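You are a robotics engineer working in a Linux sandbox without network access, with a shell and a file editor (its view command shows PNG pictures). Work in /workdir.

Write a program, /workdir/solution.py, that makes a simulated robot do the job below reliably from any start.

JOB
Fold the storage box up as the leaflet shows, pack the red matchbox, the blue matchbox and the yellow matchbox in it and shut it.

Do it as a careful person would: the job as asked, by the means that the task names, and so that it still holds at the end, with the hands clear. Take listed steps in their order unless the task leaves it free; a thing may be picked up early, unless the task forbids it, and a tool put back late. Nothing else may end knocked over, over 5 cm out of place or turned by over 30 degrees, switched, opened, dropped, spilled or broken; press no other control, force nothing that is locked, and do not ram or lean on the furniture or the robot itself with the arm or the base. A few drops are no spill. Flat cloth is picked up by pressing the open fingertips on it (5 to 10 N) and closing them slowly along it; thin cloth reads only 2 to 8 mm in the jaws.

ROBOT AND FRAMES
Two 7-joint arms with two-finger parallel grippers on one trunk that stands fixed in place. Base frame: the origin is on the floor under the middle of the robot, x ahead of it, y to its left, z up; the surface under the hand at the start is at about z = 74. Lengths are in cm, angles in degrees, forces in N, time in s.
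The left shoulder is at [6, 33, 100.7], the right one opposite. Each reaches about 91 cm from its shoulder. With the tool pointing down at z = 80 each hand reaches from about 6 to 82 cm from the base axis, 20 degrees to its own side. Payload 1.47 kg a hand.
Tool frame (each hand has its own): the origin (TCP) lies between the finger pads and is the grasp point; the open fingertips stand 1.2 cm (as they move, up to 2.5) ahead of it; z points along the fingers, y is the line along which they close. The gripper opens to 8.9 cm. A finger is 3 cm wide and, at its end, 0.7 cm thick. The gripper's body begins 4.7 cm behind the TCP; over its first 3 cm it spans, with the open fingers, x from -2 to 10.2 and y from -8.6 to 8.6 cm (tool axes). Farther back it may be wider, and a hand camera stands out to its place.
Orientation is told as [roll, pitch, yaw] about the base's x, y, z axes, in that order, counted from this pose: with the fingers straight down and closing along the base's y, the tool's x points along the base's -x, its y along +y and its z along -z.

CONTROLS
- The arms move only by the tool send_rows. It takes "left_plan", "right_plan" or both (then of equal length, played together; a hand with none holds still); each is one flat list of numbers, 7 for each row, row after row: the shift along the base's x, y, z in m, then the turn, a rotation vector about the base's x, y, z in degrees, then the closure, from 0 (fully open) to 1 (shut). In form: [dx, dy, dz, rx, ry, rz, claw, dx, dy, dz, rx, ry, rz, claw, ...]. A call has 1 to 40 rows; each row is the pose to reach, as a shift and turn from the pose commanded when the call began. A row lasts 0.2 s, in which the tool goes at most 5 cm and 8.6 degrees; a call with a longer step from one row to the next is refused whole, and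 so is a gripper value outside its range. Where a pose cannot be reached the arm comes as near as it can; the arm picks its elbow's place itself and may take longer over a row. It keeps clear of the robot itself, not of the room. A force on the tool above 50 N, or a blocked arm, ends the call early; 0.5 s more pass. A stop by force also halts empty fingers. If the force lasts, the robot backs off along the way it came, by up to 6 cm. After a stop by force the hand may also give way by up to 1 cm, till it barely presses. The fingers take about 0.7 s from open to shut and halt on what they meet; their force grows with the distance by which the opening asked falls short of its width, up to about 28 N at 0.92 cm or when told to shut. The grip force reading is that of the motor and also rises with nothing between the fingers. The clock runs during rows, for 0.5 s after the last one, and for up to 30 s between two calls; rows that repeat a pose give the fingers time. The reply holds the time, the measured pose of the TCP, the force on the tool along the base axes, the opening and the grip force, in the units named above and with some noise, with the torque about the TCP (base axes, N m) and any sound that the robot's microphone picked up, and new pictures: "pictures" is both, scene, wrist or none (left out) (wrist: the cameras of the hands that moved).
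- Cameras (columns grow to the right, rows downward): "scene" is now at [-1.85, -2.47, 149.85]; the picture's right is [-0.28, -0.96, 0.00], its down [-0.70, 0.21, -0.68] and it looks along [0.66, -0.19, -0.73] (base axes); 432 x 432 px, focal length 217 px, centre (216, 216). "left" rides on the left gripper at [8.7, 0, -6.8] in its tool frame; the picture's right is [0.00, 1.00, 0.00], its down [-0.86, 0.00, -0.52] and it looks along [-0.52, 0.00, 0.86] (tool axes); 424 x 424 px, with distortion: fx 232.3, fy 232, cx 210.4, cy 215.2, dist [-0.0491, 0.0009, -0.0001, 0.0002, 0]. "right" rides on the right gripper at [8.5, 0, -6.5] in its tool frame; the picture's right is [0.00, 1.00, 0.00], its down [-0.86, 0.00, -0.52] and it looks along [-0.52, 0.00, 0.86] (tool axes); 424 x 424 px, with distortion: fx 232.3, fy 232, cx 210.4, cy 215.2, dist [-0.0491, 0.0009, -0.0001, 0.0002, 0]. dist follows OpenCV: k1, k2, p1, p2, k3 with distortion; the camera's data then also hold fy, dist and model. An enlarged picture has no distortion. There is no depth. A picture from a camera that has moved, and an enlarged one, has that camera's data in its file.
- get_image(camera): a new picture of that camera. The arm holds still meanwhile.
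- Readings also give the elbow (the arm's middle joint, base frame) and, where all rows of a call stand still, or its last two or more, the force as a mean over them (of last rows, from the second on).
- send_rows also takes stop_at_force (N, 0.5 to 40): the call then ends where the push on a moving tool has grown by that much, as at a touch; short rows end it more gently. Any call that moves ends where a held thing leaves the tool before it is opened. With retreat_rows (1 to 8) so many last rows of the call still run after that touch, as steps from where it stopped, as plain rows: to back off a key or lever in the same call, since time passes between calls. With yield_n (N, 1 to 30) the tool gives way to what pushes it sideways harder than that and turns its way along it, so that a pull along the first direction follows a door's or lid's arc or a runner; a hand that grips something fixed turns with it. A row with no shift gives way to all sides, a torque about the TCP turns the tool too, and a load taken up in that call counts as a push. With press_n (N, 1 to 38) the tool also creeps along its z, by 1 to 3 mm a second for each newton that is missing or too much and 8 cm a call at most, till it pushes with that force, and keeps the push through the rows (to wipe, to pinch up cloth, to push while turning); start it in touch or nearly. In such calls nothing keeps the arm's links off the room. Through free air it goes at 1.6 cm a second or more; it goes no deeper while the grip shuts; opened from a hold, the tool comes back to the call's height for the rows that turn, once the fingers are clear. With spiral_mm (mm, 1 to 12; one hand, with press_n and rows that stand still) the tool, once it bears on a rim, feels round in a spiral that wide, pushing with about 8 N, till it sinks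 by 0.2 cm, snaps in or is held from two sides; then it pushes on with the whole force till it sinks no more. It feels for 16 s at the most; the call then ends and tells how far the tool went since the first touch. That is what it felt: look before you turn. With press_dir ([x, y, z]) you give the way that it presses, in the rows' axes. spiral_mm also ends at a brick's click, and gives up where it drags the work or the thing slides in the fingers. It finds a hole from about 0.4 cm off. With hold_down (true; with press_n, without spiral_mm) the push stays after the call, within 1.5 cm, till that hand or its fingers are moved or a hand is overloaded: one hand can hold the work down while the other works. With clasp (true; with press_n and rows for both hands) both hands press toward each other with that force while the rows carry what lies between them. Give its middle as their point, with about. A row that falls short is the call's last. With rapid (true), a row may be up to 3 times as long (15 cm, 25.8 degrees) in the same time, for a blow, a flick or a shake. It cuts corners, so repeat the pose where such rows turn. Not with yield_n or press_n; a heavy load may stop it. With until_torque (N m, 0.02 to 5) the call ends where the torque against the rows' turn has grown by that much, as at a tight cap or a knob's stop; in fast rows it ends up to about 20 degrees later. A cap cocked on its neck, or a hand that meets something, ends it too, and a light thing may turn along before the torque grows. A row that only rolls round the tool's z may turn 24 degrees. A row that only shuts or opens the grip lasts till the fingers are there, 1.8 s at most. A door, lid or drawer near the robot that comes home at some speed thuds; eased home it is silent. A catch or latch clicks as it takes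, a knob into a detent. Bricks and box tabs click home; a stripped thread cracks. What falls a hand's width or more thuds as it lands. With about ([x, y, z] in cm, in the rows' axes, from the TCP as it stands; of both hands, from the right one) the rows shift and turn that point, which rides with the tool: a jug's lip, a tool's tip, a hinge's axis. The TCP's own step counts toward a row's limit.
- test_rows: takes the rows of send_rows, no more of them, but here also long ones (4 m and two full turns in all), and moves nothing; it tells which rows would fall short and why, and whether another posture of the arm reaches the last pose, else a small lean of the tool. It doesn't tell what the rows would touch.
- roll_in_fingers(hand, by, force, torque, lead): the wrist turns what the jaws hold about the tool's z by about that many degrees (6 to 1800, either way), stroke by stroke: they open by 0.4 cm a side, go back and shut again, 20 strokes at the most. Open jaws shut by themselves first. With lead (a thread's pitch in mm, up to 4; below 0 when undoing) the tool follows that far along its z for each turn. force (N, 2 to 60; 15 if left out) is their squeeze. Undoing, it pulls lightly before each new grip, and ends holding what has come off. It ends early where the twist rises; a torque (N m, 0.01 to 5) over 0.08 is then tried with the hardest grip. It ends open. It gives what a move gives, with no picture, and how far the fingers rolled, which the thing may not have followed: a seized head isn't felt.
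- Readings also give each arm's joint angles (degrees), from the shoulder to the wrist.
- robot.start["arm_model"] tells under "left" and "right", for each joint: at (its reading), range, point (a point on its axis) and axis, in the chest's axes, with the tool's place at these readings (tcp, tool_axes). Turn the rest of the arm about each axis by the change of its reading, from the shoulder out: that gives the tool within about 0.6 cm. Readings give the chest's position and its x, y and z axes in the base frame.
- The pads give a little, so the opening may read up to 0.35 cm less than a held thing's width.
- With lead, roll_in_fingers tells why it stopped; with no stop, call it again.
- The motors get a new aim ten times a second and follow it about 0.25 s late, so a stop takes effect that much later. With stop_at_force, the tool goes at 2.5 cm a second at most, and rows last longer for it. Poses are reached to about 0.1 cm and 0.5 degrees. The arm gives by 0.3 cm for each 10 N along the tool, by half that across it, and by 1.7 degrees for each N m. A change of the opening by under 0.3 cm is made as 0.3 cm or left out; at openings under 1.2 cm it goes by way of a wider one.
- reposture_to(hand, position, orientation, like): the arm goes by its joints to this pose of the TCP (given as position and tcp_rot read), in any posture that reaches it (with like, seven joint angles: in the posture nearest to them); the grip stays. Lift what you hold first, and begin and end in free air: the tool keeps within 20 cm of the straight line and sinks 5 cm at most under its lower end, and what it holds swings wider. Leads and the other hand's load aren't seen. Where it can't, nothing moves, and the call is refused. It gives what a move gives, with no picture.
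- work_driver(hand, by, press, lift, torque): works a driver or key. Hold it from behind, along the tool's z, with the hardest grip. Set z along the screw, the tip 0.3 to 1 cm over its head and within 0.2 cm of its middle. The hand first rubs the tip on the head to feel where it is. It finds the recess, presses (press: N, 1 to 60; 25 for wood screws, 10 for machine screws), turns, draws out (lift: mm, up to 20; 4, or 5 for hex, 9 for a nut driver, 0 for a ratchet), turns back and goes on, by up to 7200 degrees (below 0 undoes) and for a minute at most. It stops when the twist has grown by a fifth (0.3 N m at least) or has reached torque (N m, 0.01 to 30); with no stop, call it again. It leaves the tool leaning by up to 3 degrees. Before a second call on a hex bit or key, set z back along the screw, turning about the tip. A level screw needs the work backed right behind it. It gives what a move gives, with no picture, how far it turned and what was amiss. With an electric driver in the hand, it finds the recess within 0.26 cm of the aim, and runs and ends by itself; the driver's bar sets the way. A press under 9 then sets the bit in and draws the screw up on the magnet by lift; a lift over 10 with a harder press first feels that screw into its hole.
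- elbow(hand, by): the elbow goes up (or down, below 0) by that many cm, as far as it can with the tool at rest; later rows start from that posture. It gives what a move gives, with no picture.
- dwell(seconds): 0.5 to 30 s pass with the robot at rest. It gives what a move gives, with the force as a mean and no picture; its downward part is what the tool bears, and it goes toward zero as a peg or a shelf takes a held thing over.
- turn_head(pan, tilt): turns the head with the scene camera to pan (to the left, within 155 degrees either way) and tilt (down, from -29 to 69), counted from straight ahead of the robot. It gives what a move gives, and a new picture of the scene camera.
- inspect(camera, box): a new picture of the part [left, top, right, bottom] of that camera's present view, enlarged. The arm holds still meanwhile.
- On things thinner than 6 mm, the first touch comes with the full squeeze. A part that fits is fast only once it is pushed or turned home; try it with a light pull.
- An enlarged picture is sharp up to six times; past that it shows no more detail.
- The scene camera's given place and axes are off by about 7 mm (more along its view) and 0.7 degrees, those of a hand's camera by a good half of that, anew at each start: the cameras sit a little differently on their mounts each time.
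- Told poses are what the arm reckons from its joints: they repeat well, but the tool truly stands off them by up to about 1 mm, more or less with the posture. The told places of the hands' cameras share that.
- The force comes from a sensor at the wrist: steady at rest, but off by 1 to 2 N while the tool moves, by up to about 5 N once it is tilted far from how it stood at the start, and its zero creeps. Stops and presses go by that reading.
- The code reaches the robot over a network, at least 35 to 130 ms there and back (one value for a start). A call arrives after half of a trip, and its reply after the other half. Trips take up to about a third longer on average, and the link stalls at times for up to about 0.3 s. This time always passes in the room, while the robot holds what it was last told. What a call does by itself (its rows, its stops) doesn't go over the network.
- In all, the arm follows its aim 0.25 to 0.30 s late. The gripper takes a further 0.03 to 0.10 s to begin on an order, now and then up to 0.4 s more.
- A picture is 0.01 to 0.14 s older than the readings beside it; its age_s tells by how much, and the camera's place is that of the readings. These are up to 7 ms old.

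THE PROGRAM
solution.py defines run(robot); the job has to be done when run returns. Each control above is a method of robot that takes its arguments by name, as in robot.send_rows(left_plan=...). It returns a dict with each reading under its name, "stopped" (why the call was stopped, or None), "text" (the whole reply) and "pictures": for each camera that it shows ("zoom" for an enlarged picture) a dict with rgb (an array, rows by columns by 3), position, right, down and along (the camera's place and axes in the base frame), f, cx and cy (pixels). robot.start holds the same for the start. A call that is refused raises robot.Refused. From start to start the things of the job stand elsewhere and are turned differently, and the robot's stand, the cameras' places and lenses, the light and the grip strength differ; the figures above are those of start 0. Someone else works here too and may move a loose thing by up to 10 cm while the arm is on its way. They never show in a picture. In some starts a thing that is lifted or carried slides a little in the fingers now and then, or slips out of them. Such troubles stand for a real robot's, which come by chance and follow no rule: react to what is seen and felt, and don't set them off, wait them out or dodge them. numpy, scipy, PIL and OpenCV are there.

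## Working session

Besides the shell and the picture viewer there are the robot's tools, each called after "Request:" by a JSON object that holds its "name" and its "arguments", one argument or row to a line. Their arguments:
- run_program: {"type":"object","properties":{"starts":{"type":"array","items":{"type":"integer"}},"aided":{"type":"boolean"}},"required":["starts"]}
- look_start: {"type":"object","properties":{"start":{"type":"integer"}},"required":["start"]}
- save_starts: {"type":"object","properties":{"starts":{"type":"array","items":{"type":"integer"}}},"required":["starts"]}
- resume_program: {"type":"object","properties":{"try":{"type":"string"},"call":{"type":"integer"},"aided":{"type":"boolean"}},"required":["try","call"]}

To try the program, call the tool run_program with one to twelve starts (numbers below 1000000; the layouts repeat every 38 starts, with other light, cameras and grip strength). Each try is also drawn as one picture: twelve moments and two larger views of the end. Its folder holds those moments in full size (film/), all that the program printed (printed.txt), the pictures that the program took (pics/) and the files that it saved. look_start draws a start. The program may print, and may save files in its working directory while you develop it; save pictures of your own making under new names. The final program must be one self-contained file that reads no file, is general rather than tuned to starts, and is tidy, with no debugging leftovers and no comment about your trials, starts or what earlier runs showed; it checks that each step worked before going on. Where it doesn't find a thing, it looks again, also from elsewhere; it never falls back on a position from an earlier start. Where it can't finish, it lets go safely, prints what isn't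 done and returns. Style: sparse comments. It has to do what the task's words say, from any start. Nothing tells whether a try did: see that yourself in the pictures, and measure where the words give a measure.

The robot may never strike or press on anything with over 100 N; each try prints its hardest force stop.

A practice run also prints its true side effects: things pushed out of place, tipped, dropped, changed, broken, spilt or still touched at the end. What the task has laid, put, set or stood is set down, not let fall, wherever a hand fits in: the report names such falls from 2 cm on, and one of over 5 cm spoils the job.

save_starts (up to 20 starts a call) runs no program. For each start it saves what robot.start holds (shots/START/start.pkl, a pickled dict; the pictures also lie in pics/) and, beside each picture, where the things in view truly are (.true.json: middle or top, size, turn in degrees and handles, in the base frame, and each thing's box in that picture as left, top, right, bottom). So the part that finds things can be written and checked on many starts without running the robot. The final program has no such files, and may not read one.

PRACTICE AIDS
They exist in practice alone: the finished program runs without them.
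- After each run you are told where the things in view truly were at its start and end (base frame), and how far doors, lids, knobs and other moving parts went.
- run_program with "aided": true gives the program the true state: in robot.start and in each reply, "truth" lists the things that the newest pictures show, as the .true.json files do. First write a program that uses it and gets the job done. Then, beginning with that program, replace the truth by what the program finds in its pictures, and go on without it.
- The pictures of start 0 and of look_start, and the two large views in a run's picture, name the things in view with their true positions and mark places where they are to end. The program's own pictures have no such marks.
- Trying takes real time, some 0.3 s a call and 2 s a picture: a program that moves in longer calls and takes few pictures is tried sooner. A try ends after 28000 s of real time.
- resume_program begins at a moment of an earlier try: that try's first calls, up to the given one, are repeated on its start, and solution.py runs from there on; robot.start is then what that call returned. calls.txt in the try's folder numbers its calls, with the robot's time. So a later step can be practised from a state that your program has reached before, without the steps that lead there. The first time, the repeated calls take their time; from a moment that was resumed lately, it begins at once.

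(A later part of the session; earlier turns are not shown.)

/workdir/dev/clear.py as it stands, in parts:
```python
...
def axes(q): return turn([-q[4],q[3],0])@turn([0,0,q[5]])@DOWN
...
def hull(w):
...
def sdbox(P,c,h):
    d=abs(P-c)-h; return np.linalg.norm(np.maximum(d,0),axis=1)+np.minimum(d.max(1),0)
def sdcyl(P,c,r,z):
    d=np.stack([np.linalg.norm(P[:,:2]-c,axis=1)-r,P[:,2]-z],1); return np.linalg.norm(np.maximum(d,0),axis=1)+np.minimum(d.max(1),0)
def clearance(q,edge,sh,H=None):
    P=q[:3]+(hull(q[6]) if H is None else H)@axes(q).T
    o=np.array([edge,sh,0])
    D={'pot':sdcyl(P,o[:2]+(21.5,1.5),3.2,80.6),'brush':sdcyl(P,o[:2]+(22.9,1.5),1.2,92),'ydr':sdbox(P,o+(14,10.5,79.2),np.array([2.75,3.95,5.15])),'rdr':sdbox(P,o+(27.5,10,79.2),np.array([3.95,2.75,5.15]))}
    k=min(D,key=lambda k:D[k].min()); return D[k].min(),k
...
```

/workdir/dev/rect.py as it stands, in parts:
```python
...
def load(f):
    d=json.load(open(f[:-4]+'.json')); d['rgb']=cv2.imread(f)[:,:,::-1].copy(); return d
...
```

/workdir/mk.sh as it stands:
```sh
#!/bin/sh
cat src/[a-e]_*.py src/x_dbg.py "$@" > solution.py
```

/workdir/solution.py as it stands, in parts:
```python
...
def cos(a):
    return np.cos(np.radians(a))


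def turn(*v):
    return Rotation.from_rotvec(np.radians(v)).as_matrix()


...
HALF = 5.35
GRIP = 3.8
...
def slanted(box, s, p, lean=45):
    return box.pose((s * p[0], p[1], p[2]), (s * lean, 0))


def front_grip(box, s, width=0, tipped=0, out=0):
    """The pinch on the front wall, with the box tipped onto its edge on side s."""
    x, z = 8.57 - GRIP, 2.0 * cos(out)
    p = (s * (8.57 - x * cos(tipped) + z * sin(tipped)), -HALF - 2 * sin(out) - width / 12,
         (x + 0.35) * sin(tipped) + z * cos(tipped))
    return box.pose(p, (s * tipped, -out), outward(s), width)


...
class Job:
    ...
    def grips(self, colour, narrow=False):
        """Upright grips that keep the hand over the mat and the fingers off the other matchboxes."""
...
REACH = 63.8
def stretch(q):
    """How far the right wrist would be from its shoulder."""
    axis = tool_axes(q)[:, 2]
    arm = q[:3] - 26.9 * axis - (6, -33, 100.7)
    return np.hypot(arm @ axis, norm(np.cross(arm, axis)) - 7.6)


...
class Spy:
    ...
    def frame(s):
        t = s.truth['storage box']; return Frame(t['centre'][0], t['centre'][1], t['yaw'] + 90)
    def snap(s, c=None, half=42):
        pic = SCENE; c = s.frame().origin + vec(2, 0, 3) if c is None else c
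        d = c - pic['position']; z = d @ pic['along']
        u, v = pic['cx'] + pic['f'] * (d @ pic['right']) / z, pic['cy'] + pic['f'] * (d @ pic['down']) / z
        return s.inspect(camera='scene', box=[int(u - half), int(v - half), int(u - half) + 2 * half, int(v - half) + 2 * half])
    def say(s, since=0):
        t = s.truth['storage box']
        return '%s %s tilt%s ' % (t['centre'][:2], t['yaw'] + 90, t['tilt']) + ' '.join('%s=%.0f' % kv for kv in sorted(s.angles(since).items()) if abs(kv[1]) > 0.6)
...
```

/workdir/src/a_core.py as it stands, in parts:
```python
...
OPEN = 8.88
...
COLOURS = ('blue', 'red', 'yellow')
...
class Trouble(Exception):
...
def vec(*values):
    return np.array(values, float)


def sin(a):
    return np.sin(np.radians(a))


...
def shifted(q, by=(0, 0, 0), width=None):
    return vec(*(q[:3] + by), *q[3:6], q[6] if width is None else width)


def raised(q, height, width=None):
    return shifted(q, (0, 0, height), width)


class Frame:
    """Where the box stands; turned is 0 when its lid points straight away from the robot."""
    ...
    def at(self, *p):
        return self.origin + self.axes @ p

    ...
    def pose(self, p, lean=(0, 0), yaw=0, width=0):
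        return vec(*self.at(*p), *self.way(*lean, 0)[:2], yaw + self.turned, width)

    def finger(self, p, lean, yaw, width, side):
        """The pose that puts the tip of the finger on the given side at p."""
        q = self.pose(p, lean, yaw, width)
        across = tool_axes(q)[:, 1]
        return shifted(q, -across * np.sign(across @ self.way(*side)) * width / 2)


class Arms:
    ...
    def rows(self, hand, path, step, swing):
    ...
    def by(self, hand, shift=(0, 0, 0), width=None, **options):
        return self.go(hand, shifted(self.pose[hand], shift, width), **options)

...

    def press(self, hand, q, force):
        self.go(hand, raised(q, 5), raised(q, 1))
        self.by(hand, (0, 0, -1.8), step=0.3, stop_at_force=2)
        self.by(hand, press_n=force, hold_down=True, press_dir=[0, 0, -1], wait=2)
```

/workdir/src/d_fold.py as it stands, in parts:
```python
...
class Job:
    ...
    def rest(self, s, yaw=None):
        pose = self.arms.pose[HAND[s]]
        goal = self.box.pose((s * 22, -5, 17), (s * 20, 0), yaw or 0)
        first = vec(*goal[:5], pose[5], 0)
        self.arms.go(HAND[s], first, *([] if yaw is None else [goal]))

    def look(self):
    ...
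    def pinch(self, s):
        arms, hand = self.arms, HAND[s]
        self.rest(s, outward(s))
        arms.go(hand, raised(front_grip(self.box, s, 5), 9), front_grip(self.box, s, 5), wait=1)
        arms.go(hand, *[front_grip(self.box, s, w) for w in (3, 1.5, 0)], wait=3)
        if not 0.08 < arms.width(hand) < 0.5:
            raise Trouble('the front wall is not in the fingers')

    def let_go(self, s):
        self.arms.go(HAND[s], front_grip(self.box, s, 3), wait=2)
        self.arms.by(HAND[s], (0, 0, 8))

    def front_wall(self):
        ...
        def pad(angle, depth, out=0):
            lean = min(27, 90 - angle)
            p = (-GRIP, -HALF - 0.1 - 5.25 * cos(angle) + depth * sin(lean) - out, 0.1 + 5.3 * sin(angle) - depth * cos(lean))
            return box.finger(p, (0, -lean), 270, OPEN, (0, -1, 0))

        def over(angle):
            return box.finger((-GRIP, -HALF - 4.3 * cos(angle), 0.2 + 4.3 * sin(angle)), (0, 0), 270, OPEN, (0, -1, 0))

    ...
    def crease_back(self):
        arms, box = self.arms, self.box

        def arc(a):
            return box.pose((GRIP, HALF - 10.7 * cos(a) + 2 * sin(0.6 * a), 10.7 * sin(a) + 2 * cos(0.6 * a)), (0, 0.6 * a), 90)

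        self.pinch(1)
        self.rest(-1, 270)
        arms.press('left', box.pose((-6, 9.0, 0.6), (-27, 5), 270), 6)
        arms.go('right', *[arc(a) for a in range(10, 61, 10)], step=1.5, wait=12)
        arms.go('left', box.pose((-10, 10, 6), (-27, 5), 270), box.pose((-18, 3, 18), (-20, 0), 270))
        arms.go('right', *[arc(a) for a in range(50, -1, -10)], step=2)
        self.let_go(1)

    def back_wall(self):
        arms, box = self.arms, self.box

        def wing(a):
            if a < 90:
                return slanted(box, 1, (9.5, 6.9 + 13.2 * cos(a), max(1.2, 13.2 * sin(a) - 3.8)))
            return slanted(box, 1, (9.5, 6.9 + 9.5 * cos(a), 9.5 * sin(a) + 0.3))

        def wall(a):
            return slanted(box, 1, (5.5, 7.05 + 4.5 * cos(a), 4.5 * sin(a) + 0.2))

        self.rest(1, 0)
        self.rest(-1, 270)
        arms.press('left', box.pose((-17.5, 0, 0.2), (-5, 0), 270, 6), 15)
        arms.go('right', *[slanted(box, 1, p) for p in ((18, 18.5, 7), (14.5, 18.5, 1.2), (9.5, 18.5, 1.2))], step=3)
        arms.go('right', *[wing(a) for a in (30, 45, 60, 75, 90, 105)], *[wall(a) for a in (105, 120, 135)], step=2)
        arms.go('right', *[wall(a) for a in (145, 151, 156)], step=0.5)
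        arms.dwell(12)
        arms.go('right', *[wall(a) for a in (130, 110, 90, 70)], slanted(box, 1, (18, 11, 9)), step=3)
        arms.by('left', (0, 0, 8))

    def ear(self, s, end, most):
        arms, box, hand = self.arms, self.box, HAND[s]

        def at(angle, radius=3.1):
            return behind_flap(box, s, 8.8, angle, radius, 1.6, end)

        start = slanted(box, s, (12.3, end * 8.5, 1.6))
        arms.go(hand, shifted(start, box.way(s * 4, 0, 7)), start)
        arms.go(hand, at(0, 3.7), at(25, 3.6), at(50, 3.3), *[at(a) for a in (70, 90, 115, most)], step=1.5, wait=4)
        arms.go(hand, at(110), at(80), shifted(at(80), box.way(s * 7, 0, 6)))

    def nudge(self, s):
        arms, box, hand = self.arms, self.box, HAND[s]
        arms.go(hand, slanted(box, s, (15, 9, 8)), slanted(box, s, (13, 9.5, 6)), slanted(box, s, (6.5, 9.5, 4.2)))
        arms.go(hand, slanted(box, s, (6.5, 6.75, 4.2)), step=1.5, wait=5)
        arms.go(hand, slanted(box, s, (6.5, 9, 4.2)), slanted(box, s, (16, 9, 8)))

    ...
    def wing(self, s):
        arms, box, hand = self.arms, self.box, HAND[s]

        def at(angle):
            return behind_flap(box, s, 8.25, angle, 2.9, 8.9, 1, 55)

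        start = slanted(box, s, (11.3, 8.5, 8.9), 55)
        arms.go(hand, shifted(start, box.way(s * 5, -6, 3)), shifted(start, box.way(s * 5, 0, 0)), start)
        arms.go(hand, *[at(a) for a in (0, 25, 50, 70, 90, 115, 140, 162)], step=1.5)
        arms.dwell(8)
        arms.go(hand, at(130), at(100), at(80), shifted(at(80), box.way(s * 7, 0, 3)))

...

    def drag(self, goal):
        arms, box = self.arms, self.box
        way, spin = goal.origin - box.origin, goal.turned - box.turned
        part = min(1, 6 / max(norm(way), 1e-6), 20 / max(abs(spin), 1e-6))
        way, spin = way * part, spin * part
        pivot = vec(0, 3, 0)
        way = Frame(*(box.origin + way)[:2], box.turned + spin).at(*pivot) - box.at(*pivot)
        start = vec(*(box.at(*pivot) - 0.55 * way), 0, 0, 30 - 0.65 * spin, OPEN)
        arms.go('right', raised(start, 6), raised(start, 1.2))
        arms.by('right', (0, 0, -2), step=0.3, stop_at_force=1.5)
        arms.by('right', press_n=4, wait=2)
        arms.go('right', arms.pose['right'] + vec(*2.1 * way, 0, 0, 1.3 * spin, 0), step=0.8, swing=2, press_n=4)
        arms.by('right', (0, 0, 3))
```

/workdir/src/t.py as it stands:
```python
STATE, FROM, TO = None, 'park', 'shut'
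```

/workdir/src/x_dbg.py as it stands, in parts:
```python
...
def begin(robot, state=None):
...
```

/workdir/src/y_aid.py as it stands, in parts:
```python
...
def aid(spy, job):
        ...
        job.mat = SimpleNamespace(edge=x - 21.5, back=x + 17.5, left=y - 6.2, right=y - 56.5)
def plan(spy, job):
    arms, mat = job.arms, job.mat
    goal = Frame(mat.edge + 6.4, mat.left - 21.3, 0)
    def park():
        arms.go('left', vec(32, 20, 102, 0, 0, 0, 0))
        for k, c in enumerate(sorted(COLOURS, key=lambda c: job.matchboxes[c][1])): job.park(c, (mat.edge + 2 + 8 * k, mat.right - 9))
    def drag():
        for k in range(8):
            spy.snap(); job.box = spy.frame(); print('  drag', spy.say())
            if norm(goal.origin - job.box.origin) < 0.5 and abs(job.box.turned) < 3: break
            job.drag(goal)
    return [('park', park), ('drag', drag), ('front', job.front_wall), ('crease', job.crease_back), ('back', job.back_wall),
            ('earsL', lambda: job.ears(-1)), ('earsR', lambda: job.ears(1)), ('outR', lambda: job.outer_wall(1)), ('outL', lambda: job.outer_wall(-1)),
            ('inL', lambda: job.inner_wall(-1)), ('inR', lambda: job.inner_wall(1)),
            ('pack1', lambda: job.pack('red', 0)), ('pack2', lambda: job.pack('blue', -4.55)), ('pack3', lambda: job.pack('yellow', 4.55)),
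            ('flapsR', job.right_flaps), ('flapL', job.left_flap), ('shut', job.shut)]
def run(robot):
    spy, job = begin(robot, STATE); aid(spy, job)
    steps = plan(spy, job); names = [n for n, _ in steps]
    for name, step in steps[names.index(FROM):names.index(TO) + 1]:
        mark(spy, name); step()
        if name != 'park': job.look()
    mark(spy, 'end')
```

Request:
{"name": "run_program", "arguments": {
  "starts": [16],
  "aided": true
}}

```text
start 16: the program ran to its end; ended at 67 s after 39 calls; force stops 0; side effects: none; picture: runs/043_start16/film.png
truly, at the start (base frame, cm): storage box middle [54.5, -29.5, 74.1], turned -71.0 degrees; red matchbox middle [71.3, -9.4, 74.8], turned -105.0 degrees; storage box inside top [54.9, -29.3, 74.2], turned -71.0 degrees; blue matchbox middle [76.7, -43.2, 74.8], turned 99.0 degrees; yellow matchbox middle [71.4, -0.6, 74.8], turned -178.0 degrees; short paste brush middle [64.4, 1.5, 83.6], turned -90.0 degrees; yellow little drawer middle [56.0, 10.5, 79.2], turned 0.0 degrees; storage box right front ear middle [50.6, -42.2, 74.1], turned to -0.0 degrees (shut 90.0, open 0.0); glue pot middle [63.5, 1.5, 77.3], turned -90.0 degrees; storage box left inner wall middle [48.9, -13.3, 74.1], turned to 0.0 degrees (shut 90.0, open 0.0); storage box right wall top middle [59.2, -42.9, 74.1], turned to 0.0 degrees (shut 90.0, open 0.0); storage box right outer wall middle [58.3, -40.1, 74.1], turned to -0.0 degrees (shut 90.0, open 0.0); storage box right inner wall middle [60.2, -45.6, 74.1], turned to 0.0 degrees (shut 90.0, open 0.0); storage box front wall middle [47.0, -32.1, 74.1], turned to 0.0 degrees (shut 90.0, open 0.0); red little drawer middle [69.5, 10.0, 79.2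], turned -86.0 degrees; storage box left wall top middle [49.8, -16.0, 74.1], turned to 0.0 degrees (shut 90.0, open 0.0)
truly, at the end (base frame, cm): storage box middle [56.3, -29.7, 74.1], turned -81.0 degrees; red matchbox middle [72.7, -8.4, 74.8], turned -99.0 degrees; storage box inside top [56.7, -29.7, 74.2], turned -81.0 degrees; blue matchbox middle [76.8, -43.9, 74.8], turned 102.0 degrees; yellow matchbox middle [71.4, -0.6, 74.8], turned -178.0 degrees; storage box back wall middle [64.2, -28.5, 74.1], turned to 0.0 degrees (shut 90.0, open 0.0); storage box front wall middle [48.3, -30.9, 74.1], turned to 0.4 degrees (shut 90.0, open 0.0); storage box right outer wall middle [57.9, -40.9, 74.1], turned to 0.0 degrees (shut 90.0, open 0.0); storage box left outer wall middle [54.6, -18.6, 74.1], turned to 0.1 degrees (shut 90.0, open 0.0); storage box right back ear middle [65.7, -39.1, 74.1], turned to 0.6 degrees (shut 90.0, open 0.0); storage box left back ear middle [62.5, -18.0, 74.1], turned to 0.6 degrees (shut 90.0, open 0.0); storage box right front ear middle [50.1, -41.5, 74.1], turned to 0.6 degrees (shut 90.0, open 0.0); storage box left front ear middle [46.9, -20.3, 74.1], turned to 0.1 degrees (shut 90.0, open 0.0); storage box right wall top middle [58.4, -43.8, 74.1], turned to -0.0 degrees (shut 90.0, open 0.0); storage box left wall top middle [54.2, -15.7, 74.1], turned to -0.0 degrees (shut 90.0, open 0.0); storage box lid middle [72.1, -27.4, 74.1], turned to 0.0 degrees (shut 90.0, open 0.0)
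truly, parts that move: storage box right front ear turns from 90 (shut) to 0 (open) degrees: -0 at the start, -0 to 0.6 on the way, 0.6 at the end; storage box left inner wall turns from 90 (shut) to 0 (open) degrees: 0 at the start, 0 to 0 on the way, 0 at the end; storage box right wall top turns from 90 (shut) to 0 (open) degrees: 0 at the start, 0 to 0 on the way, -0 at the end; storage box right outer wall turns from 90 (shut) to 0 (open) degrees: -0 at the start, -0 to 0.2 on the way, 0 at the end; storage box right inner wall turns from 90 (shut) to 0 (open) degrees: 0 at the start, 0 to 0 on the way, 0 at the end; storage box front wall turns from 90 (shut) to 0 (open) degrees: 0 at the start, 0 to 0.4 on the way, 0.4 at the end; storage box left wall top turns from 90 (shut) to 0 (open) degrees: 0 at the start, -0.1 to 0 on the way, -0 at the end; storage box right back ear turns from 90 (shut) to 0 (open) degrees: 0 at the start, 0 to 0.6 on the way, 0.6 at the end
start [54.5, -29.5] 19.0 tilt0  [ 0.1  0.  -0.1]
(-50, 4, 3, 1, 1, 0.8) [55.0, -29.1] 10.0 tilt0  [-0.1  0.1  0.2]
(50, 8, 3, 1, 1, 0.8) [55.6, -29.4] 24.0 tilt0  [-0.1 -0.2  0. ]
(-50, 8, 3, 2, 1, 0.8) [55.9, -29.0] 5.0 tilt0  [-0.1  0.   0.1]
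(50, 8, 2, 2, 3, 0.8) [56.1, -30.0] 21.0 tilt0  [-0.1  0.3  0.1]
    31  r stopped in row 1 (right hand): the held thing left the tool; the commanded pose is now the measured one
(-70, 8, 3, 2, 1, 1.5) [56.5, -29.7] 2.0 tilt0  [-0.1 -0.5 -0.1]
(15, 8, 3, 1, 1, 0.8) [56.3, -29.7] 9.0 tilt0  [-0.2  0.   0.1]
```

```bash
cd /workdir; python3 - <<'E'
import re
s=open('src/d_fold.py').read()
s=s[:s.index("    def drag(self, goal):")]+'''    def drag(self, goal):
        """One stroke with the open fingers pressed on the blank, which slips and follows by about half."""
        arms, box, pivot = self.arms, self.box, (0, 3.5, 0)
        way, spin = goal.origin - box.origin, np.clip(goal.turned - box.turned, -19, 19)
        way *= min(1, 5 / max(norm(way), 1e-6))
        way = Frame(*(box.origin + way)[:2], box.turned + spin).at(*pivot) - box.at(*pivot)
        start = shifted(box.pose(pivot, (0, 0), 90 - 0.8 * spin, OPEN), -0.55 * way)
        start[3] -= 3 * max(stretch(start) + 2 - REACH, 0)
        arms.press('right', start, 8, False)
        q, sway = arms.pose['right'], box.way(0, min(abs(spin) / 2, 3), 0)
        arms.go('right', *[q + vec(*(2.1 * way * t + sway * sin(720 * t)), 0, 0, 2.6 * spin * t, 0) for t in np.arange(1, 9) / 8],
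                step=0.8, swing=6, press_n=8, press_dir=[0, 0, -1])
        arms.by('right', (0, 0, 4))

    def carry_box(self, goal):
        self.pinch(-1)
        self.arms.go('left', front_grip(goal, -1), step=1.5, swing=3, wait=2)
        self.box = goal
        self.let_go(-1)
'''
s=s.replace("p = (-GRIP, -HALF - 0.1 - 5.25","p = (-5.5, -HALF - 0.1 - 5.25").replace("box.finger((-GRIP, -HALF - 4.3","box.finger((-5.5, -HALF - 4.3")
open('src/d_fold.py','w').write(s)
s=open('src/a_core.py').read()
s=s[:s.index("    def press(self")]+'''    def press(self, hand, q, force, stay=True):
        self.go(hand, raised(q, 8), raised(q, 3))
        if self.by(hand, (0, 0, -2.2), step=0.5, stop_at_force=6) or not self.by(hand, (0, 0, -1.7), step=0.3, stop_at_force=2):
            raise Trouble('the %s hand did not find the card where it was seen' % hand)
        self.by(hand, press_n=force, hold_down=stay, press_dir=[0, 0, -1], wait=2)

'''
open('src/a_core.py','w').write(s)
s=open('src/y_aid.py').read()
s=s[:s.index("def plan(")]+'''def plan(spy, job):
    arms, mat = job.arms, job.mat
    x = max(mat.edge + 7, 35)
    work = Frame(x, mat.left - 21.3 - (x - mat.edge - 7), 0)
    places = [(mat.edge + 2 + 8 * k, work.origin[1] - 38) for k in range(3)]
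    def bring(goal, tol, atol):
        for k in range(9):
            spy.snap(); job.box = spy.frame(); print('  drag', spy.say())
            if abs(goal.origin - job.box.origin)[0] < tol and abs(goal.origin - job.box.origin)[1] < tol + 1 and abs(job.box.turned) < atol: break
            job.drag(goal)
    def park():
        arms.go('left', vec(32, 20, 102, 0, 0, 0, 0)); later = []
        for c in sorted(COLOURS, key=lambda c: job.matchboxes[c][1]):
            if job.grips(c): job.park(c, places.pop())
            else: later.append(c)
        if later: bring(Frame(mat.edge + 8.5, mat.left - 24, 0), 2, 8)
        for c in later: job.park(c, places.pop())
    return [('park', park), ('drag', lambda: bring(Frame(max(mat.edge + 6.5, 30), mat.left - 16, 0), .5, 4)), ('front', job.front_wall), ('move', lambda: job.carry_box(work)), ('crease', job.crease_back), ('back', job.back_wall),
'''+s[s.index("            ('earsL'"):]
open('src/y_aid.py','w').write(s)
E
cat > dev/dry.py <<'E'
import sys; sys.path.insert(0,'dev'); sys.path.insert(0,'.')
import numpy as np, clear
import solution as S
from types import SimpleNamespace
class A(S.Arms):
    def __init__(s): s.pose={'right':S.vec(45,-45,100,0,0,0,0),'left':S.vec(32,20,102,0,0,0,0)}; s.log=[]; s.last={'text':'click'}; s.tag=''
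    def go(s,h,*p,step=4,swing=7.5,wait=0,**k):
        r=s.rows(h,p,2,7); s.log+=[(s.tag,h,q) for q in r]; s.pose[h]=r[-1]; return k.get('stop_at_force',9)<3
    def width(s,h): return .2
    def dwell(s,t): pass
for edge,sh in ((22,0),(27,5),(27,0),(37,0),(47,0),(47,5)):
    j=S.Job.__new__(S.Job); j.arms=a=A(); j.mat=SimpleNamespace(edge=edge,left=sh-4.7); j.measure=lambda:None
    steps=S.plan(None,j); j.box=S.Frame(max(edge+6.5,30),j.mat.left-16,0)
    for n,f in steps[2:]:
        if n.startswith('pack'): continue
        a.tag=n; f(); j.look()
    out=[]
    for n,_ in steps[2:]:
        for h,side in (('right',-1),('left',1)):
            Q=[q for t,hh,q in a.log if t==n and hh==h]
            if not Q: continue
            st=[clear.stretch(q,side) for q in Q]; i=np.argmax(st); k=np.argmin(st)
            if st[i]>63.8: out.append('%s %s FAR %.1f %s'%(n,h,st[i],Q[i].round()))
            if st[k]<17: out.append('%s %s NEAR %.1f %s'%(n,h,st[k],Q[k].round()))
            if h=='left':
                c=[clear.clearance(q,edge,sh) for q in Q]; i=np.argmin([x[0] for x in c])
                if c[i][0]<3: out.append('%s CLR %.1f %s %s'%(n,*c[i],Q[i].round()))
    print(edge,sh,*out,sep='\n   ')
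E
./mk.sh src/y_aid.py src/t.py; python3 dev/dry.py
```

```text
22
   0
   crease right NEAR 16.0 [ 29. -36.  76.   0.   0.  90.   5.]
   earsL right NEAR 16.0 [ 29. -36.  76.   0.   0.  90.   5.]
   earsL CLR -0.6 brush [ 42. -20.  76.  -0.  45.   0.   0.]
   outL right NEAR 15.3 [ 30. -36.  76.  -2.   0.  90.   0.]
   outL CLR 0.5 ydr [ 33. -10.  75.  -0.  45.   0.   0.]
   inL right NEAR 15.3 [ 30. -36.  76.  -2.  -0.  90.   0.]
   flapL right NEAR 16.0 [ 29. -36.  76.   0.   0.  90.   5.]
   flapL CLR -0.5 brush [ 44. -16.  83.  -0.  55.   0.   0.]
27
   5
   crease right NEAR 16.9 [ 29. -26.  76.   0.   0.  90.   5.]
   crease CLR 2.4 brush [ 44. -11.  81.   4.  26. 270.   0.]
   earsL right NEAR 16.9 [ 29. -26.  76.   0.   0.  90.   5.]
   earsL CLR -0.6 brush [44. -6. 82. -0. 45.  0.  0.]
   outL right NEAR 14.7 [ 30. -26.  77.  -3. -12.  90.   0.]
   outL CLR -0.7 ydr [33.  0. 75. -0. 45.  0.  0.]
   inL right NEAR 16.3 [ 30. -26.  76.  -2.  -0.  90.   0.]
   flapL right NEAR 16.9 [ 29. -26.  76.   0.   0.  90.   5.]
   flapL CLR -0.2 brush [44. -6. 83. -0. 55.  0.  0.]
   shut right NEAR 15.8 [ 27. -25.  81.   0. -40.   0.   0.]
27
   0
   crease right NEAR 15.9 [ 29. -31.  76.   0.   0.  90.   5.]
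   crease CLR 2.4 brush [ 44. -16.  81.   4.  26. 270.   0.]
   earsL right NEAR 15.9 [ 29. -31.  76.   0.   0.  90.   5.]
   earsL CLR -0.6 brush [ 44. -11.  82.  -0.  45.   0.   0.]
   outL right NEAR 15.0 [ 30. -31.  77.  -2.  -6.  90.   0.]
   outL CLR -0.7 ydr [33. -4. 75. -0. 45.  0.  0.]
   inL right NEAR 15.3 [ 30. -31.  76.  -2.  -0.  90.   0.]
   flapL right NEAR 15.9 [ 29. -31.  76.   0.   0.  90.   5.]
   flapL CLR -0.2 brush [ 44. -11.  83.  -0.  55.   0.   0.]
37
   0
   crease CLR 1.9 pot [ 54. -16.  80.   5.  27. 270.   0.]
   earsL CLR 0.3 brush [ 53. -11.  82.  -0.  45.   0.   0.]
   outL CLR 0.3 ydr [42. -4. 77. -0. 45.  0.  0.]
   inL CLR 2.9 ydr [44. -5. 81. -9. 45.  3.  0.]
   flapL CLR 0.7 brush [ 52. -10.  83.  -0.  55.   0.   0.]
47
   0
   crease left FAR 64.6 [ 63. -20.  83.   5.  27. 270.   0.]
   crease CLR 1.9 pot [ 64. -16.  80.   5.  27. 270.   0.]
   back right FAR 65.7 [ 72. -44.  81.   0. -45.   0.   0.]
   earsL CLR 0.3 brush [ 63. -11.  82.  -0.  45.   0.   0.]
   outL CLR 0.3 ydr [52. -4. 77. -0. 45.  0.  0.]
   inL CLR 2.9 ydr [54. -5. 81. -9. 45.  3.  0.]
   flapL CLR 0.7 brush [ 62. -10.  83.  -0.  55.   0.   0.]
47
   5
   crease CLR 1.9 pot [ 64. -11.  80.   5.  27. 270.   0.]
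   earsL CLR 0.3 brush [63. -6. 82. -0. 45.  0.  0.]
   outL CLR 0.3 ydr [52.  2. 77. -0. 45.  0.  0.]
   inL CLR 2.9 ydr [54.  0. 81. -9. 45.  3.  0.]
   flapL CLR 0.7 brush [62. -5. 83. -0. 55.  0.  0.]
```

```bash
cd /workdir; python3 - <<'E'
s=open('src/d_fold.py').read()
s=s.replace("arms.go(hand, shifted(start, box.way(s * 4, 0, 7)), start)","arms.go(hand, shifted(start, box.way(s * 3, -3, 13)), shifted(start, box.way(s, 0, 9)), start)")
s=s.replace("""slanted(box, s, (15, 9, 8)), slanted(box, s, (13, 9.5, 6)), slanted(box, s, (6.5, 9.5, 4.2)))""","""slanted(box, s, (15, 4, 10)), slanted(box, s, (13, 9, 9)), slanted(box, s, (6.5, 9, 4.2)))""")
s=s.replace("""slanted(box, s, (6.5, 9, 4.2)), slanted(box, s, (16, 9, 8)))""","""slanted(box, s, (6.5, 9, 4.2)), slanted(box, s, (13, 9, 9)), slanted(box, s, (16, 4, 13)))""")
s=s.replace("arms.go(hand, shifted(start, box.way(s * 5, -6, 3)), shifted(start, box.way(s * 5, 0, 0)), start)","arms.go(hand, shifted(start, box.way(s * 4.5, -6, 6)), shifted(start, box.way(s * 2.5, 0, 4)), start)")
s=s.replace("box.pose((-10, 10, 6), (-27, 5), 270), box.pose((-18, 3, 18), (-20, 0), 270))","box.pose((-7, 9.5, 8), (-27, 2), 270), box.pose((-8, 8, 17), (-27, 0), 270), box.pose((-20, -2, 18), (-20, 0), 270))")
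open('src/d_fold.py','w').write(s)
E
./mk.sh src/y_aid.py src/t.py; cat > dev/dry2.py <<'E'
import sys; sys.path.insert(0,'dev'); sys.path.insert(0,'.')
import numpy as np, clear
import solution as S
from types import SimpleNamespace
class A(S.Arms):
    def __init__(s): s.pose={'right':S.vec(-5,-22,91,0,0,0,0),'left':S.vec(-5,22,91,0,0,0,0)}; s.log=[]; s.last={'text':'click'}; s.tag=''
    def go(s,h,*p,step=4,swing=7.5,wait=0,**k):
        r=s.rows(h,p,2.5,10); s.log+=[(s.tag,h,q) for q in r]; s.pose[h]=r[-1]; return k.get('stop_at_force',9)<3
    def width(s,h): return .2
    def dwell(s,t): pass
j=S.Job.__new__(S.Job); j.arms=a=A(); j.mat=SimpleNamespace(edge=0,left=0); j.measure=lambda:None
steps=S.plan(None,j); j.box=S.Frame(0,0,0)
for n,f in steps[4:]:
    if n.startswith('pack'): continue
    a.tag=n; f(); j.look()
def pre(tags,h):
    L=[(t,q) for t,hh,q in a.log if t in tags and hh==h]; Q=np.array([q for t,q in L]); Z=np.array([clear.axes(q)[:,2] for q in Q])
    P=np.concatenate([q[:3]+clear.hull(q[6])@clear.axes(q).T for q in Q]); P=P[(P[:,1]>12)&(P[:,2]<96)]; P=np.unique(np.round(P*2)/2,axis=0)
    return [t for t,q in L],Q[:,:3],Z,P
def ev(D,x,y,t,edge,sh):
    R=clear.turn([0,0,t]); o=np.array([x,y,0]); out=[]
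    for h,side in (('right',-1),('left',1)):
        T,Q,Z,P=D[h]; z=Z@R.T; v=Q@R.T+o-26.9*z-(6,33*side,100.7); aa=(v*z).sum(1)
        st=np.hypot(aa,np.linalg.norm(v-aa[:,None]*z,axis=1)-7.6); out+=[(st.max(),T[st.argmax()]),(st.min(),T[st.argmin()])]
    P=P@R.T+o; e=np.array([edge,sh,0])
    c=min((clear.sdcyl(P,e[:2]+(21.5,1.5),3.2,80.6).min(),'pot'),(clear.sdcyl(P,e[:2]+(22.9,1.5),1.2,92).min(),'brush'),(clear.sdbox(P,e+(14,10.5,79.2),np.array([2.75,3.95,5.15])).min(),'ydr'))
    return out[0],out[1],out[2],c
names=[n for n,_ in steps[4:]]
DD={k:{h:pre(tags,h) for h in('right','left')} for k,tags in (('W1',names[:2]),('W2',names[2:]))}
def fmt(r): return 'Rmax %.1f %s Rmin %.1f %s Lmax %.1f %s clr %.1f %s'%tuple(v for p in r for v in p)
if __name__=='__main__':
  for k,D in DD.items():
    for edge,sh in ((22,0),(27,0),(27,5),(37,0),(42,0),(47,0),(47,5)):
        best=[]
        for t in range(-15,26,5):
            lo=edge+0.8+5.35*np.cos(np.radians(t))+8.6*abs(np.sin(np.radians(t)))
            for x in sorted({lo,lo+2,max(lo,34),max(lo,36),max(lo,38)}):
                for y in range(-38,-17,2):
                    r=ev(D,x,y,t,edge,sh); best.append((min(64-r[0][0],r[1][0]-15.5,64-r[2][0],r[3][0]-1.5,3)-abs(t)*.005,x,y,t,r))
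        b=max(best,key=lambda b:b[0]); print(k,edge,sh,'x%.1f y%d t%d'%b[1:4],fmt(b[4]))
E
time python3 dev/dry2.py
```

```text
W1 22 0 x38.0 y-36 t0 Rmax 57.7 back Rmin 19.6 crease Lmax 59.7 crease clr 6.0 pot
W1 27 0 x38.0 y-36 t0 Rmax 57.7 back Rmin 19.6 crease Lmax 59.7 crease clr 8.8 pot
W1 27 5 x38.0 y-36 t0 Rmax 57.7 back Rmin 19.6 crease Lmax 59.7 crease clr 12.6 pot
W1 37 0 x43.1 y-32 t0 Rmax 59.3 back Rmin 24.0 crease Lmax 60.2 crease clr 9.3 pot
W1 42 0 x48.1 y-28 t0 Rmax 61.4 back Rmin 28.9 crease Lmax 61.2 crease clr 5.5 pot
W1 47 0 x53.1 y-24 t0 Rmax 64.1 back Rmin 34.2 crease Lmax 62.8 crease clr 2.0 pot
W1 47 5 x53.1 y-20 t0 Rmax 62.6 back Rmin 34.9 crease Lmax 60.7 crease clr 2.8 pot
W2 22 0 x36.0 y-32 t20 Rmax 52.9 flapsR Rmin 18.3 outL Lmax 61.0 earsR clr 4.6 pot
W2 27 0 x37.2 y-32 t15 Rmax 52.2 flapsR Rmin 18.9 outL Lmax 60.9 earsR clr 5.4 pot
W2 27 5 x38.0 y-32 t10 Rmax 51.1 flapsR Rmin 19.2 outL Lmax 60.8 earsR clr 5.4 brush
W2 37 0 x46.3 y-26 t25 Rmax 60.8 flapsR Rmin 28.6 outL Lmax 60.4 earsR clr 4.4 ydr
W2 42 0 x48.9 y-28 t5 Rmax 55.6 flapsR Rmin 29.3 outL Lmax 61.9 earsR clr 3.4 pot
W2 47 0 x53.9 y-26 t5 Rmax 58.9 flapsR Rmin 34.4 outL Lmax 63.1 earsR clr 2.2 pot
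W2 47 5 x53.9 y-24 t5 Rmax 58.0 flapsR Rmin 34.4 outL Lmax 61.5 earsR clr 3.5 ydr
real	0m30.855s
user	0m30.729s
sys	0m0.111s
```

```bash
cd /workdir; python3 - <<'E'
s=open('src/d_fold.py').read()
s=s.replace("box.pose((-6, 9.0, 0.6), (-27, 5), 270), 6)","box.pose((-6, 8.7, 0.6), (-27, 0), 270), 6)").replace("box.pose((-7, 9.5, 8), (-27, 2), 270), box.pose((-8, 8, 17)","box.pose((-7, 9, 8), (-27, 0), 270), box.pose((-8, 7, 17)")
s=s.replace("""                return slanted(box, 1, (9.5, 6.9 + 13.2 * cos(a), max(1.2, 13.2 * sin(a) - 3.8)))""","""                return box.pose((9.5, 6.9 + 13.2 * cos(a), max(1.2, 13.2 * sin(a) - 3.8)), (45, min(a / 5 - 15, 0)))""")
s=s.replace("*[slanted(box, 1, p) for p in ((18, 18.5, 7), (14.5, 18.5, 1.2), (9.5, 18.5, 1.2))], step=3)","*[box.pose(p, (45, -11)) for p in ((17, 17.5, 7), (14.8, 18, 1.2), (9.5, 18.3, 1.2))], step=3)")
open('src/d_fold.py','w').write(s)
s=open('src/y_aid.py').read()
s=s.replace("""    x = max(mat.edge + 7, 35)
    work = Frame(x, mat.left - 21.3 - (x - mat.edge - 7), 0)
    places = [(mat.edge + 2 + 8 * k, work.origin[1] - 38) for k in range(3)]
""","""    turned = np.clip(5 + 0.55 * (47 - mat.edge), 5, 20)
    x = max(mat.edge + 6.2 + 8.6 * sin(turned), 36.5)
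    work = job.work = Frame(x, min(-26 - 0.38 * (54 - x), mat.left - 21), turned)
    places = [(x - 4 + 8 * k, work.origin[1] - 37) for k in range(3)]
""")
open('src/y_aid.py','w').write(s)
E
./mk.sh src/y_aid.py src/t.py; cat > dev/dry3.py <<'E'
from dry2 import *
for edge,sh in ((22,0),(22,5),(27,0),(27,5),(32,0),(37,0),(37,5),(42,0),(47,0),(47,5)):
    j.mat=SimpleNamespace(edge=edge,left=sh-4.7); S.plan(None,j); w=j.work
    for k,D in DD.items(): print(edge,sh,k,'%.1f %.1f %.0f'%(*w.origin[:2],w.turned),fmt(ev(D,*w.origin[:2],w.turned,edge,sh)))
E
python3 dev/dry3.py
```

```text
22 0 W1 36.5 -32.6 19 Rmax 55.2 back Rmin 19.3 crease Lmax 49.8 crease clr 7.6 pot
22 0 W2 36.5 -32.6 19 Rmax 53.3 flapsR Rmin 18.7 outL Lmax 61.6 earsR clr 4.5 brush
22 5 W1 36.5 -32.6 19 Rmax 55.2 back Rmin 19.3 crease Lmax 49.8 crease clr 12.5 pot
22 5 W2 36.5 -32.6 19 Rmax 53.3 flapsR Rmin 18.7 outL Lmax 61.6 earsR clr 7.0 brush
27 0 W1 36.5 -32.6 16 Rmax 54.3 back Rmin 19.0 crease Lmax 50.4 crease clr 9.6 pot
27 0 W2 36.5 -32.6 16 Rmax 52.4 flapsR Rmin 18.4 outL Lmax 61.4 earsR clr 6.4 pot
27 5 W1 36.5 -32.6 16 Rmax 54.3 back Rmin 19.0 crease Lmax 50.4 crease clr 13.9 pot
27 5 W2 36.5 -32.6 16 Rmax 52.4 flapsR Rmin 18.4 outL Lmax 61.4 earsR clr 10.1 brush
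32 0 W1 40.2 -31.3 13 Rmax 55.7 back Rmin 22.1 crease Lmax 52.2 crease clr 8.8 pot
32 0 W2 40.2 -31.3 13 Rmax 53.6 flapsR Rmin 21.5 outL Lmax 61.2 earsR clr 5.7 pot
37 0 W1 44.8 -29.5 10 Rmax 57.8 back Rmin 26.3 crease Lmax 54.8 crease clr 7.2 pot
37 0 W2 44.8 -29.5 10 Rmax 55.3 flapsR Rmin 25.7 outL Lmax 61.5 earsR clr 4.4 pot
37 5 W1 44.8 -29.5 10 Rmax 57.8 back Rmin 26.3 crease Lmax 54.8 crease clr 11.4 pot
37 5 W2 44.8 -29.5 10 Rmax 55.3 flapsR Rmin 25.7 outL Lmax 61.5 earsR clr 7.7 brush
42 0 W1 49.4 -27.8 8 Rmax 60.0 back Rmin 30.6 crease Lmax 57.7 crease clr 5.7 pot
42 0 W2 49.4 -27.8 8 Rmax 57.2 flapsR Rmin 30.0 outL Lmax 62.1 earsR clr 3.1 pot
47 0 W1 53.9 -26.0 5 Rmax 62.2 back Rmin 35.1 crease Lmax 61.1 crease clr 4.3 pot
47 0 W2 53.9 -26.0 5 Rmax 59.0 flapsR Rmin 34.4 outL Lmax 63.1 earsR clr 2.2 pot
47 5 W1 53.9 -26.0 5 Rmax 62.2 back Rmin 35.1 crease Lmax 61.1 crease clr 8.3 pot
47 5 W2 53.9 -26.0 5 Rmax 59.0 flapsR Rmin 34.4 outL Lmax 63.1 earsR clr 4.4 ydr
```

Request:
{"name": "run_program", "arguments": {
  "starts": [4,15],
  "aided": true
}}

```text
start 4: the program crashed; ended at 245 s after 138 calls; force stops 0; side effects: none; picture: runs/044_start4/film.png
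truly, at the start (base frame, cm): storage box middle [63.0, -24.2, 74.1], turned -58.0 degrees; red matchbox middle [78.1, -0.3, 74.8], turned 7.0 degrees; storage box inside top [63.3, -24.0, 74.2], turned -58.0 degrees; blue matchbox middle [66.3, -48.7, 74.8], turned 126.0 degrees; yellow matchbox middle [83.6, -7.4, 75.0], turned -58.0 degrees; storage box right front ear middle [61.9, -37.4, 74.1], turned to -0.0 degrees (shut 90.0, open 0.0); storage box front wall middle [56.2, -28.5, 74.1], turned to 0.0 degrees (shut 90.0, open 0.0); short paste brush middle [69.4, 1.5, 83.6], turned -90.0 degrees; yellow little drawer middle [61.0, 10.5, 79.2], turned 0.0 degrees; storage box right outer wall middle [68.9, -33.8, 74.1], turned to -0.0 degrees (shut 90.0, open 0.0); storage box left front ear middle [50.6, -19.3, 74.1], turned to -0.0 degrees (shut 90.0, open 0.0); storage box right wall top middle [70.5, -36.3, 74.1], turned to -0.0 degrees (shut 90.0, open 0.0); storage box left inner wall middle [53.9, -9.7, 74.1], turned to 0.0 degrees (shut 90.0, open 0.0); storage box right inner wall middle [72.0, -38.7, 74.1], turned to 0.0 degrees (shut 90.0, open 0.0); storage box left wall top middle [55.4, -12.1, 74.1], turned to 0.0 degrees (shut 90.0, open 0.0); glue pot middle [68.5, 1.5, 77.3], turned -90.0 degrees
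truly, at the end (base frame, cm): storage box middle [54.0, -20.2, 74.1], turned -92.0 degrees; red matchbox middle [49.8, -63.1, 74.8], turned 0.0 degrees; storage box inside top [54.4, -20.2, 74.2], turned -92.0 degrees; blue matchbox middle [66.0, -63.0, 74.8], turned 180.0 degrees; yellow matchbox middle [58.0, -62.9, 74.8], turned 0.0 degrees; storage box left front ear middle [48.9, -9.3, 76.6], turned to 0.3 degrees (shut 90.0, open 0.0); storage box front wall middle [48.5, -20.0, 76.8], turned to 85.7 degrees (shut 90.0, open 0.0); storage box left outer wall middle [54.5, -8.9, 74.1], turned to 0.0 degrees (shut 90.0, open 0.0); storage box left wall top middle [54.6, -6.0, 74.1], turned to 0.0 degrees (shut 90.0, open 0.0); storage box left inner wall middle [54.7, -3.1, 74.1], turned to 0.0 degrees (shut 90.0, open 0.0); storage box left back ear middle [62.3, -9.9, 74.1], turned to 0.6 degrees (shut 90.0, open 0.0); storage box back wall middle [62.1, -20.5, 74.1], turned to 0.0 degrees (shut 90.0, open 0.0); storage box right front ear middle [48.0, -30.6, 76.6], turned to 0.1 degrees (shut 90.0, open 0.0); storage box right outer wall middle [53.5, -31.5, 74.1], turned to 0.1 degrees (shut 90.0, open 0.0); short paste brush middle [69.4, 1.5, 83.6], turned -90.0 degrees; storage box right wall top middle [53.4, -34.4, 74.1], turned to 0.0 degrees (shut 90.0, open 0.0)
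truly, parts that move: storage box right front ear turns from 90 (shut) to 0 (open) degrees: -0 at the start, -12.6 to 0.1 on the way, 0.1 at the end; storage box front wall turns from 90 (shut) to 0 (open) degrees: 0 at the start, 0 to 144 on the way, 85.7 at the end; storage box right outer wall turns from 90 (shut) to 0 (open) degrees: -0 at the start, -0 to 0.2 on the way, 0.1 at the end; storage box left front ear turns from 90 (shut) to 0 (open) degrees: -0 at the start, -12.6 to 0.3 on the way, 0.3 at the end; storage box right wall top turns from 90 (shut) to 0 (open) degrees: -0 at the start, -0 to -0 on the way, 0 at the end; storage box left inner wall turns from 90 (shut) to 0 (open) degrees: 0 at the start, 0 to 0 on the way, 0 at the end; storage box right inner wall turns from 90 (shut) to 0 (open) degrees: 0 at the start, 0 to 0 on the way, -0 at the end; storage box left wall top turns from 90 (shut) to 0 (open) degrees: 0 at the start, 0 to 0 on the way, 0 at the end
# 0 park t0
  spot blue [ 66.3 -48.7 126. ]
  drag [63.0, -24.2] 32.0 tilt0 
  drag [57.4, -27.3] 14.0 tilt0 
  drag [55.1, -29.0] -2.0 tilt0 
  spot yellow [ 66.4 -10.   -3. ]
  spot red [ 70.2 -10.4   7. ]
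# 94 drag t154
  drag [55.1, -29.0] -2.0 tilt0 LLW=1
    101 drag r stopped in row 1 (right hand): the held thing left the tool; the commanded pose is now the measured one
  drag [54.1, -21.6] 0.0 tilt0 LLW=1
  drag [53.6, -20.3] 0.0 tilt0 LLW=1
  look [53.6, -20.3] 0.0 tilt0 
# 116 front t186
  look [54.0, -20.2] -2.0 tilt0 FW=86
# 135 move t240
    137 move l left hand out of reach, approached as far as the arm can: row 6 (row 6: the arm would meet the other arm; short by 2.7 cm and 3.0 degrees)
    138 move l left hand out of reach, approached as far as the arm can: row 1 (row 1: the arm would meet the other arm; short by 3.4 cm and 2.0 degrees)
Traceback (most recent call last):
  File "solution.py", line 744, in run
    mark(spy, name); step()
                     ~~~~^^
  File "solution.py", line 735, in <lambda>
    return [('park', park), ('drag', lambda: bring(Frame(max(mat.edge + 6.5, 30), mat.left - 16, 0), .5, 4)), ('front', job.front_wall), ('move', lambda: job.carry_box(work)), ('crease', job.crease_back), ('back', job.back_wall),
                                                                                                                                                          ~~~~~~~~~~~~~^^^^^^
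  File "solution.py", line 488, in carry_box
    self.pinch(-1)
    ~~~~~~~~~~^^^^
  File "solution.py", line 289, in pinch
    raise Trouble('the front wall is not in the fingers')
<run_path>.Trouble: the front wall is not in the fingers

start 15: the program crashed; ended at 226 s after 141 calls; force stops 0; side effects: none; picture: runs/044_start15/film.png
truly, at the start (base frame, cm): storage box middle [32.5, -21.2, 74.1], turned -96.0 degrees; red matchbox middle [55.6, -9.5, 74.8], turned -41.0 degrees; storage box inside top [32.9, -21.2, 74.2], turned -96.0 degrees; blue matchbox middle [41.8, -44.5, 74.8], turned 148.0 degrees; yellow matchbox middle [52.9, -0.7, 74.8], turned -157.0 degrees; short paste brush middle [44.4, 1.5, 83.6], turned -90.0 degrees; storage box right lid wing middle [47.5, -32.6, 74.1], turned to 0.0 degrees (shut 90.0, open 0.0); storage box right back ear middle [39.2, -32.6, 74.1], turned to 0.0 degrees (shut 90.0, open 0.0); storage box right inner wall middle [30.7, -38.2, 74.1], turned to 0.0 degrees (shut 90.0, open 0.0); glue pot middle [43.5, 1.5, 77.3], turned -90.0 degrees; storage box right wall top middle [31.0, -35.3, 74.1], turned to 0.0 degrees (shut 90.0, open 0.0); yellow little drawer middle [36.0, 10.5, 79.2], turned 0.0 degrees; storage box right outer wall middle [31.3, -32.4, 74.1], turned to -0.0 degrees (shut 90.0, open 0.0); storage box left inner wall middle [34.4, -4.2, 74.1], turned to 0.0 degrees (shut 90.0, open 0.0); storage box left wall top middle [34.1, -7.0, 74.1], turned to 0.0 degrees (shut 90.0, open 0.0); storage box left back ear middle [41.5, -11.4, 74.1], turned to 0.0 degrees (shut 90.0, open 0.0)
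truly, at the end (base frame, cm): storage box middle [30.6, -20.2, 74.1], turned -93.0 degrees; red matchbox middle [40.5, -69.6, 74.8], turned 0.0 degrees; storage box inside top [31.0, -20.2, 74.2], turned -93.0 degrees; blue matchbox middle [48.5, -69.6, 74.8], turned -180.0 degrees; yellow matchbox middle [32.6, -69.6, 74.8], turned -180.0 degrees; storage box left front ear middle [25.4, -9.3, 76.6], turned to -5.5 degrees (shut 90.0, open 0.0); storage box front wall middle [25.1, -19.9, 76.8], turned to 86.7 degrees (shut 90.0, open 0.0); storage box left outer wall middle [31.2, -8.9, 74.1], turned to 0.0 degrees (shut 90.0, open 0.0); storage box left wall top middle [31.3, -6.0, 74.1], turned to 0.0 degrees (shut 90.0, open 0.0); storage box left inner wall middle [31.5, -3.1, 74.1], turned to 0.0 degrees (shut 90.0, open 0.0); storage box left back ear middle [39.0, -10.0, 74.1], turned to 0.4 degrees (shut 90.0, open 0.0); storage box back wall middle [38.6, -20.6, 74.1], turned to 0.0 degrees (shut 90.0, open 0.0); storage box right front ear middle [24.3, -30.6, 76.6], turned to -5.5 degrees (shut 90.0, open 0.0); storage box right outer wall middle [30.0, -31.5, 74.1], turned to 0.0 degrees (shut 90.0, open 0.0); short paste brush middle [44.4, 1.5, 83.6], turned -90.0 degrees; storage box right wall top middle [29.8, -34.4, 74.1], turned to 0.0 degrees (shut 90.0, open 0.0)
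truly, parts that move: storage box right lid wing turns from 90 (shut) to 0 (open) degrees: 0 at the start, 0 to 0.6 on the way, 0.6 at the end; storage box right back ear turns from 90 (shut) to 0 (open) degrees: 0 at the start, 0 to 0.7 on the way, 0.7 at the end; storage box right inner wall turns from 90 (shut) to 0 (open) degrees: 0 at the start, 0 to 0 on the way, 0 at the end; storage box right wall top turns from 90 (shut) to 0 (open) degrees: 0 at the start, 0 to 0 on the way, 0 at the end; storage box right outer wall turns from 90 (shut) to 0 (open) degrees: -0 at the start, -0 to 0.1 on the way, 0 at the end; storage box left inner wall turns from 90 (shut) to 0 (open) degrees: 0 at the start, 0 to 0 on the way, 0 at the end; storage box left wall top turns from 90 (shut) to 0 (open) degrees: 0 at the start, 0 to 0 on the way, 0 at the end; storage box left back ear turns from 90 (shut) to 0 (open) degrees: 0 at the start, 0 to 0.5 on the way, 0.4 at the end
# 0 park t0
  spot blue [ 41.8 -44.5 148. ]
  spot red [ 55.6  -9.5 -41. ]
  spot red [ 54.9 -10.4 -44. ]
  drag [32.4, -21.3] -7.0 tilt0 
  drag [30.7, -27.4] 1.0 tilt0 
  spot yellow [  52.9  -10.3 -157. ]
# 105 drag t150
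  drag [30.7, -27.4] 1.0 tilt0 
  drag [30.2, -20.3] -1.0 tilt0 
  look [30.2, -20.3] -1.0 tilt0 
# 119 front t170
  look [30.6, -20.2] -3.0 tilt0 FW=87 LFE=-6 RFE=-6
# 138 move t221
    140 move l left hand out of reach, approached as far as the arm can: row 6 (row 6: the arm would meet the other arm; short by 2.7 cm and 3.0 degrees)
    141 move l left hand out of reach, approached as far as the arm can: row 1 (row 1: the arm would meet the other arm; short by 3.3 cm and 2.0 degrees)
Traceback (most recent call last):
  File "solution.py", line 744, in run
    mark(spy, name); step()
                     ~~~~^^
  File "solution.py", line 735, in <lambda>
    return [('park', park), ('drag', lambda: bring(Frame(max(mat.edge + 6.5, 30), mat.left - 16, 0), .5, 4)), ('front', job.front_wall), ('move', lambda: job.carry_box(work)), ('crease', job.crease_back), ('back', job.back_wall),
                                                                                                                                                          ~~~~~~~~~~~~~^^^^^^
  File "solution.py", line 488, in carry_box
    self.pinch(-1)
    ~~~~~~~~~~^^^^
  File "solution.py", line 289, in pinch
    raise Trouble('the front wall is not in the fingers')
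<run_path>.Trouble: the front wall is not in the fingers
```

```bash
cd /workdir; python3 - <<'E'
s=open('src/d_fold.py').read()
s=s.replace("""    def carry_box(self, goal):
        self.pinch(-1)""","""    def carry_box(self, goal):
        self.rest(1)
        self.pinch(-1)""")
open('src/d_fold.py','w').write(s)
s=open('src/y_aid.py').read()
s=s.replace("    spy, job = begin(robot, STATE); aid(spy, job)","""    state = STATE and min(STATE, key=lambda s: norm(pickle.load(open('/workdir/runs/%s/state_%d.pkl' % s, 'rb'))['pose']['right'][:2] - robot.start['right_position'][:2]))
    spy, job = begin(robot, state); aid(spy, job)""")
open('src/y_aid.py','w').write(s)
E
echo "STATE, FROM, TO = [('044_start4',135),('044_start15',138)], 'move', 'shut'" > src/t.py; ./mk.sh src/y_aid.py src/t.py
```

```text
(no output)
```

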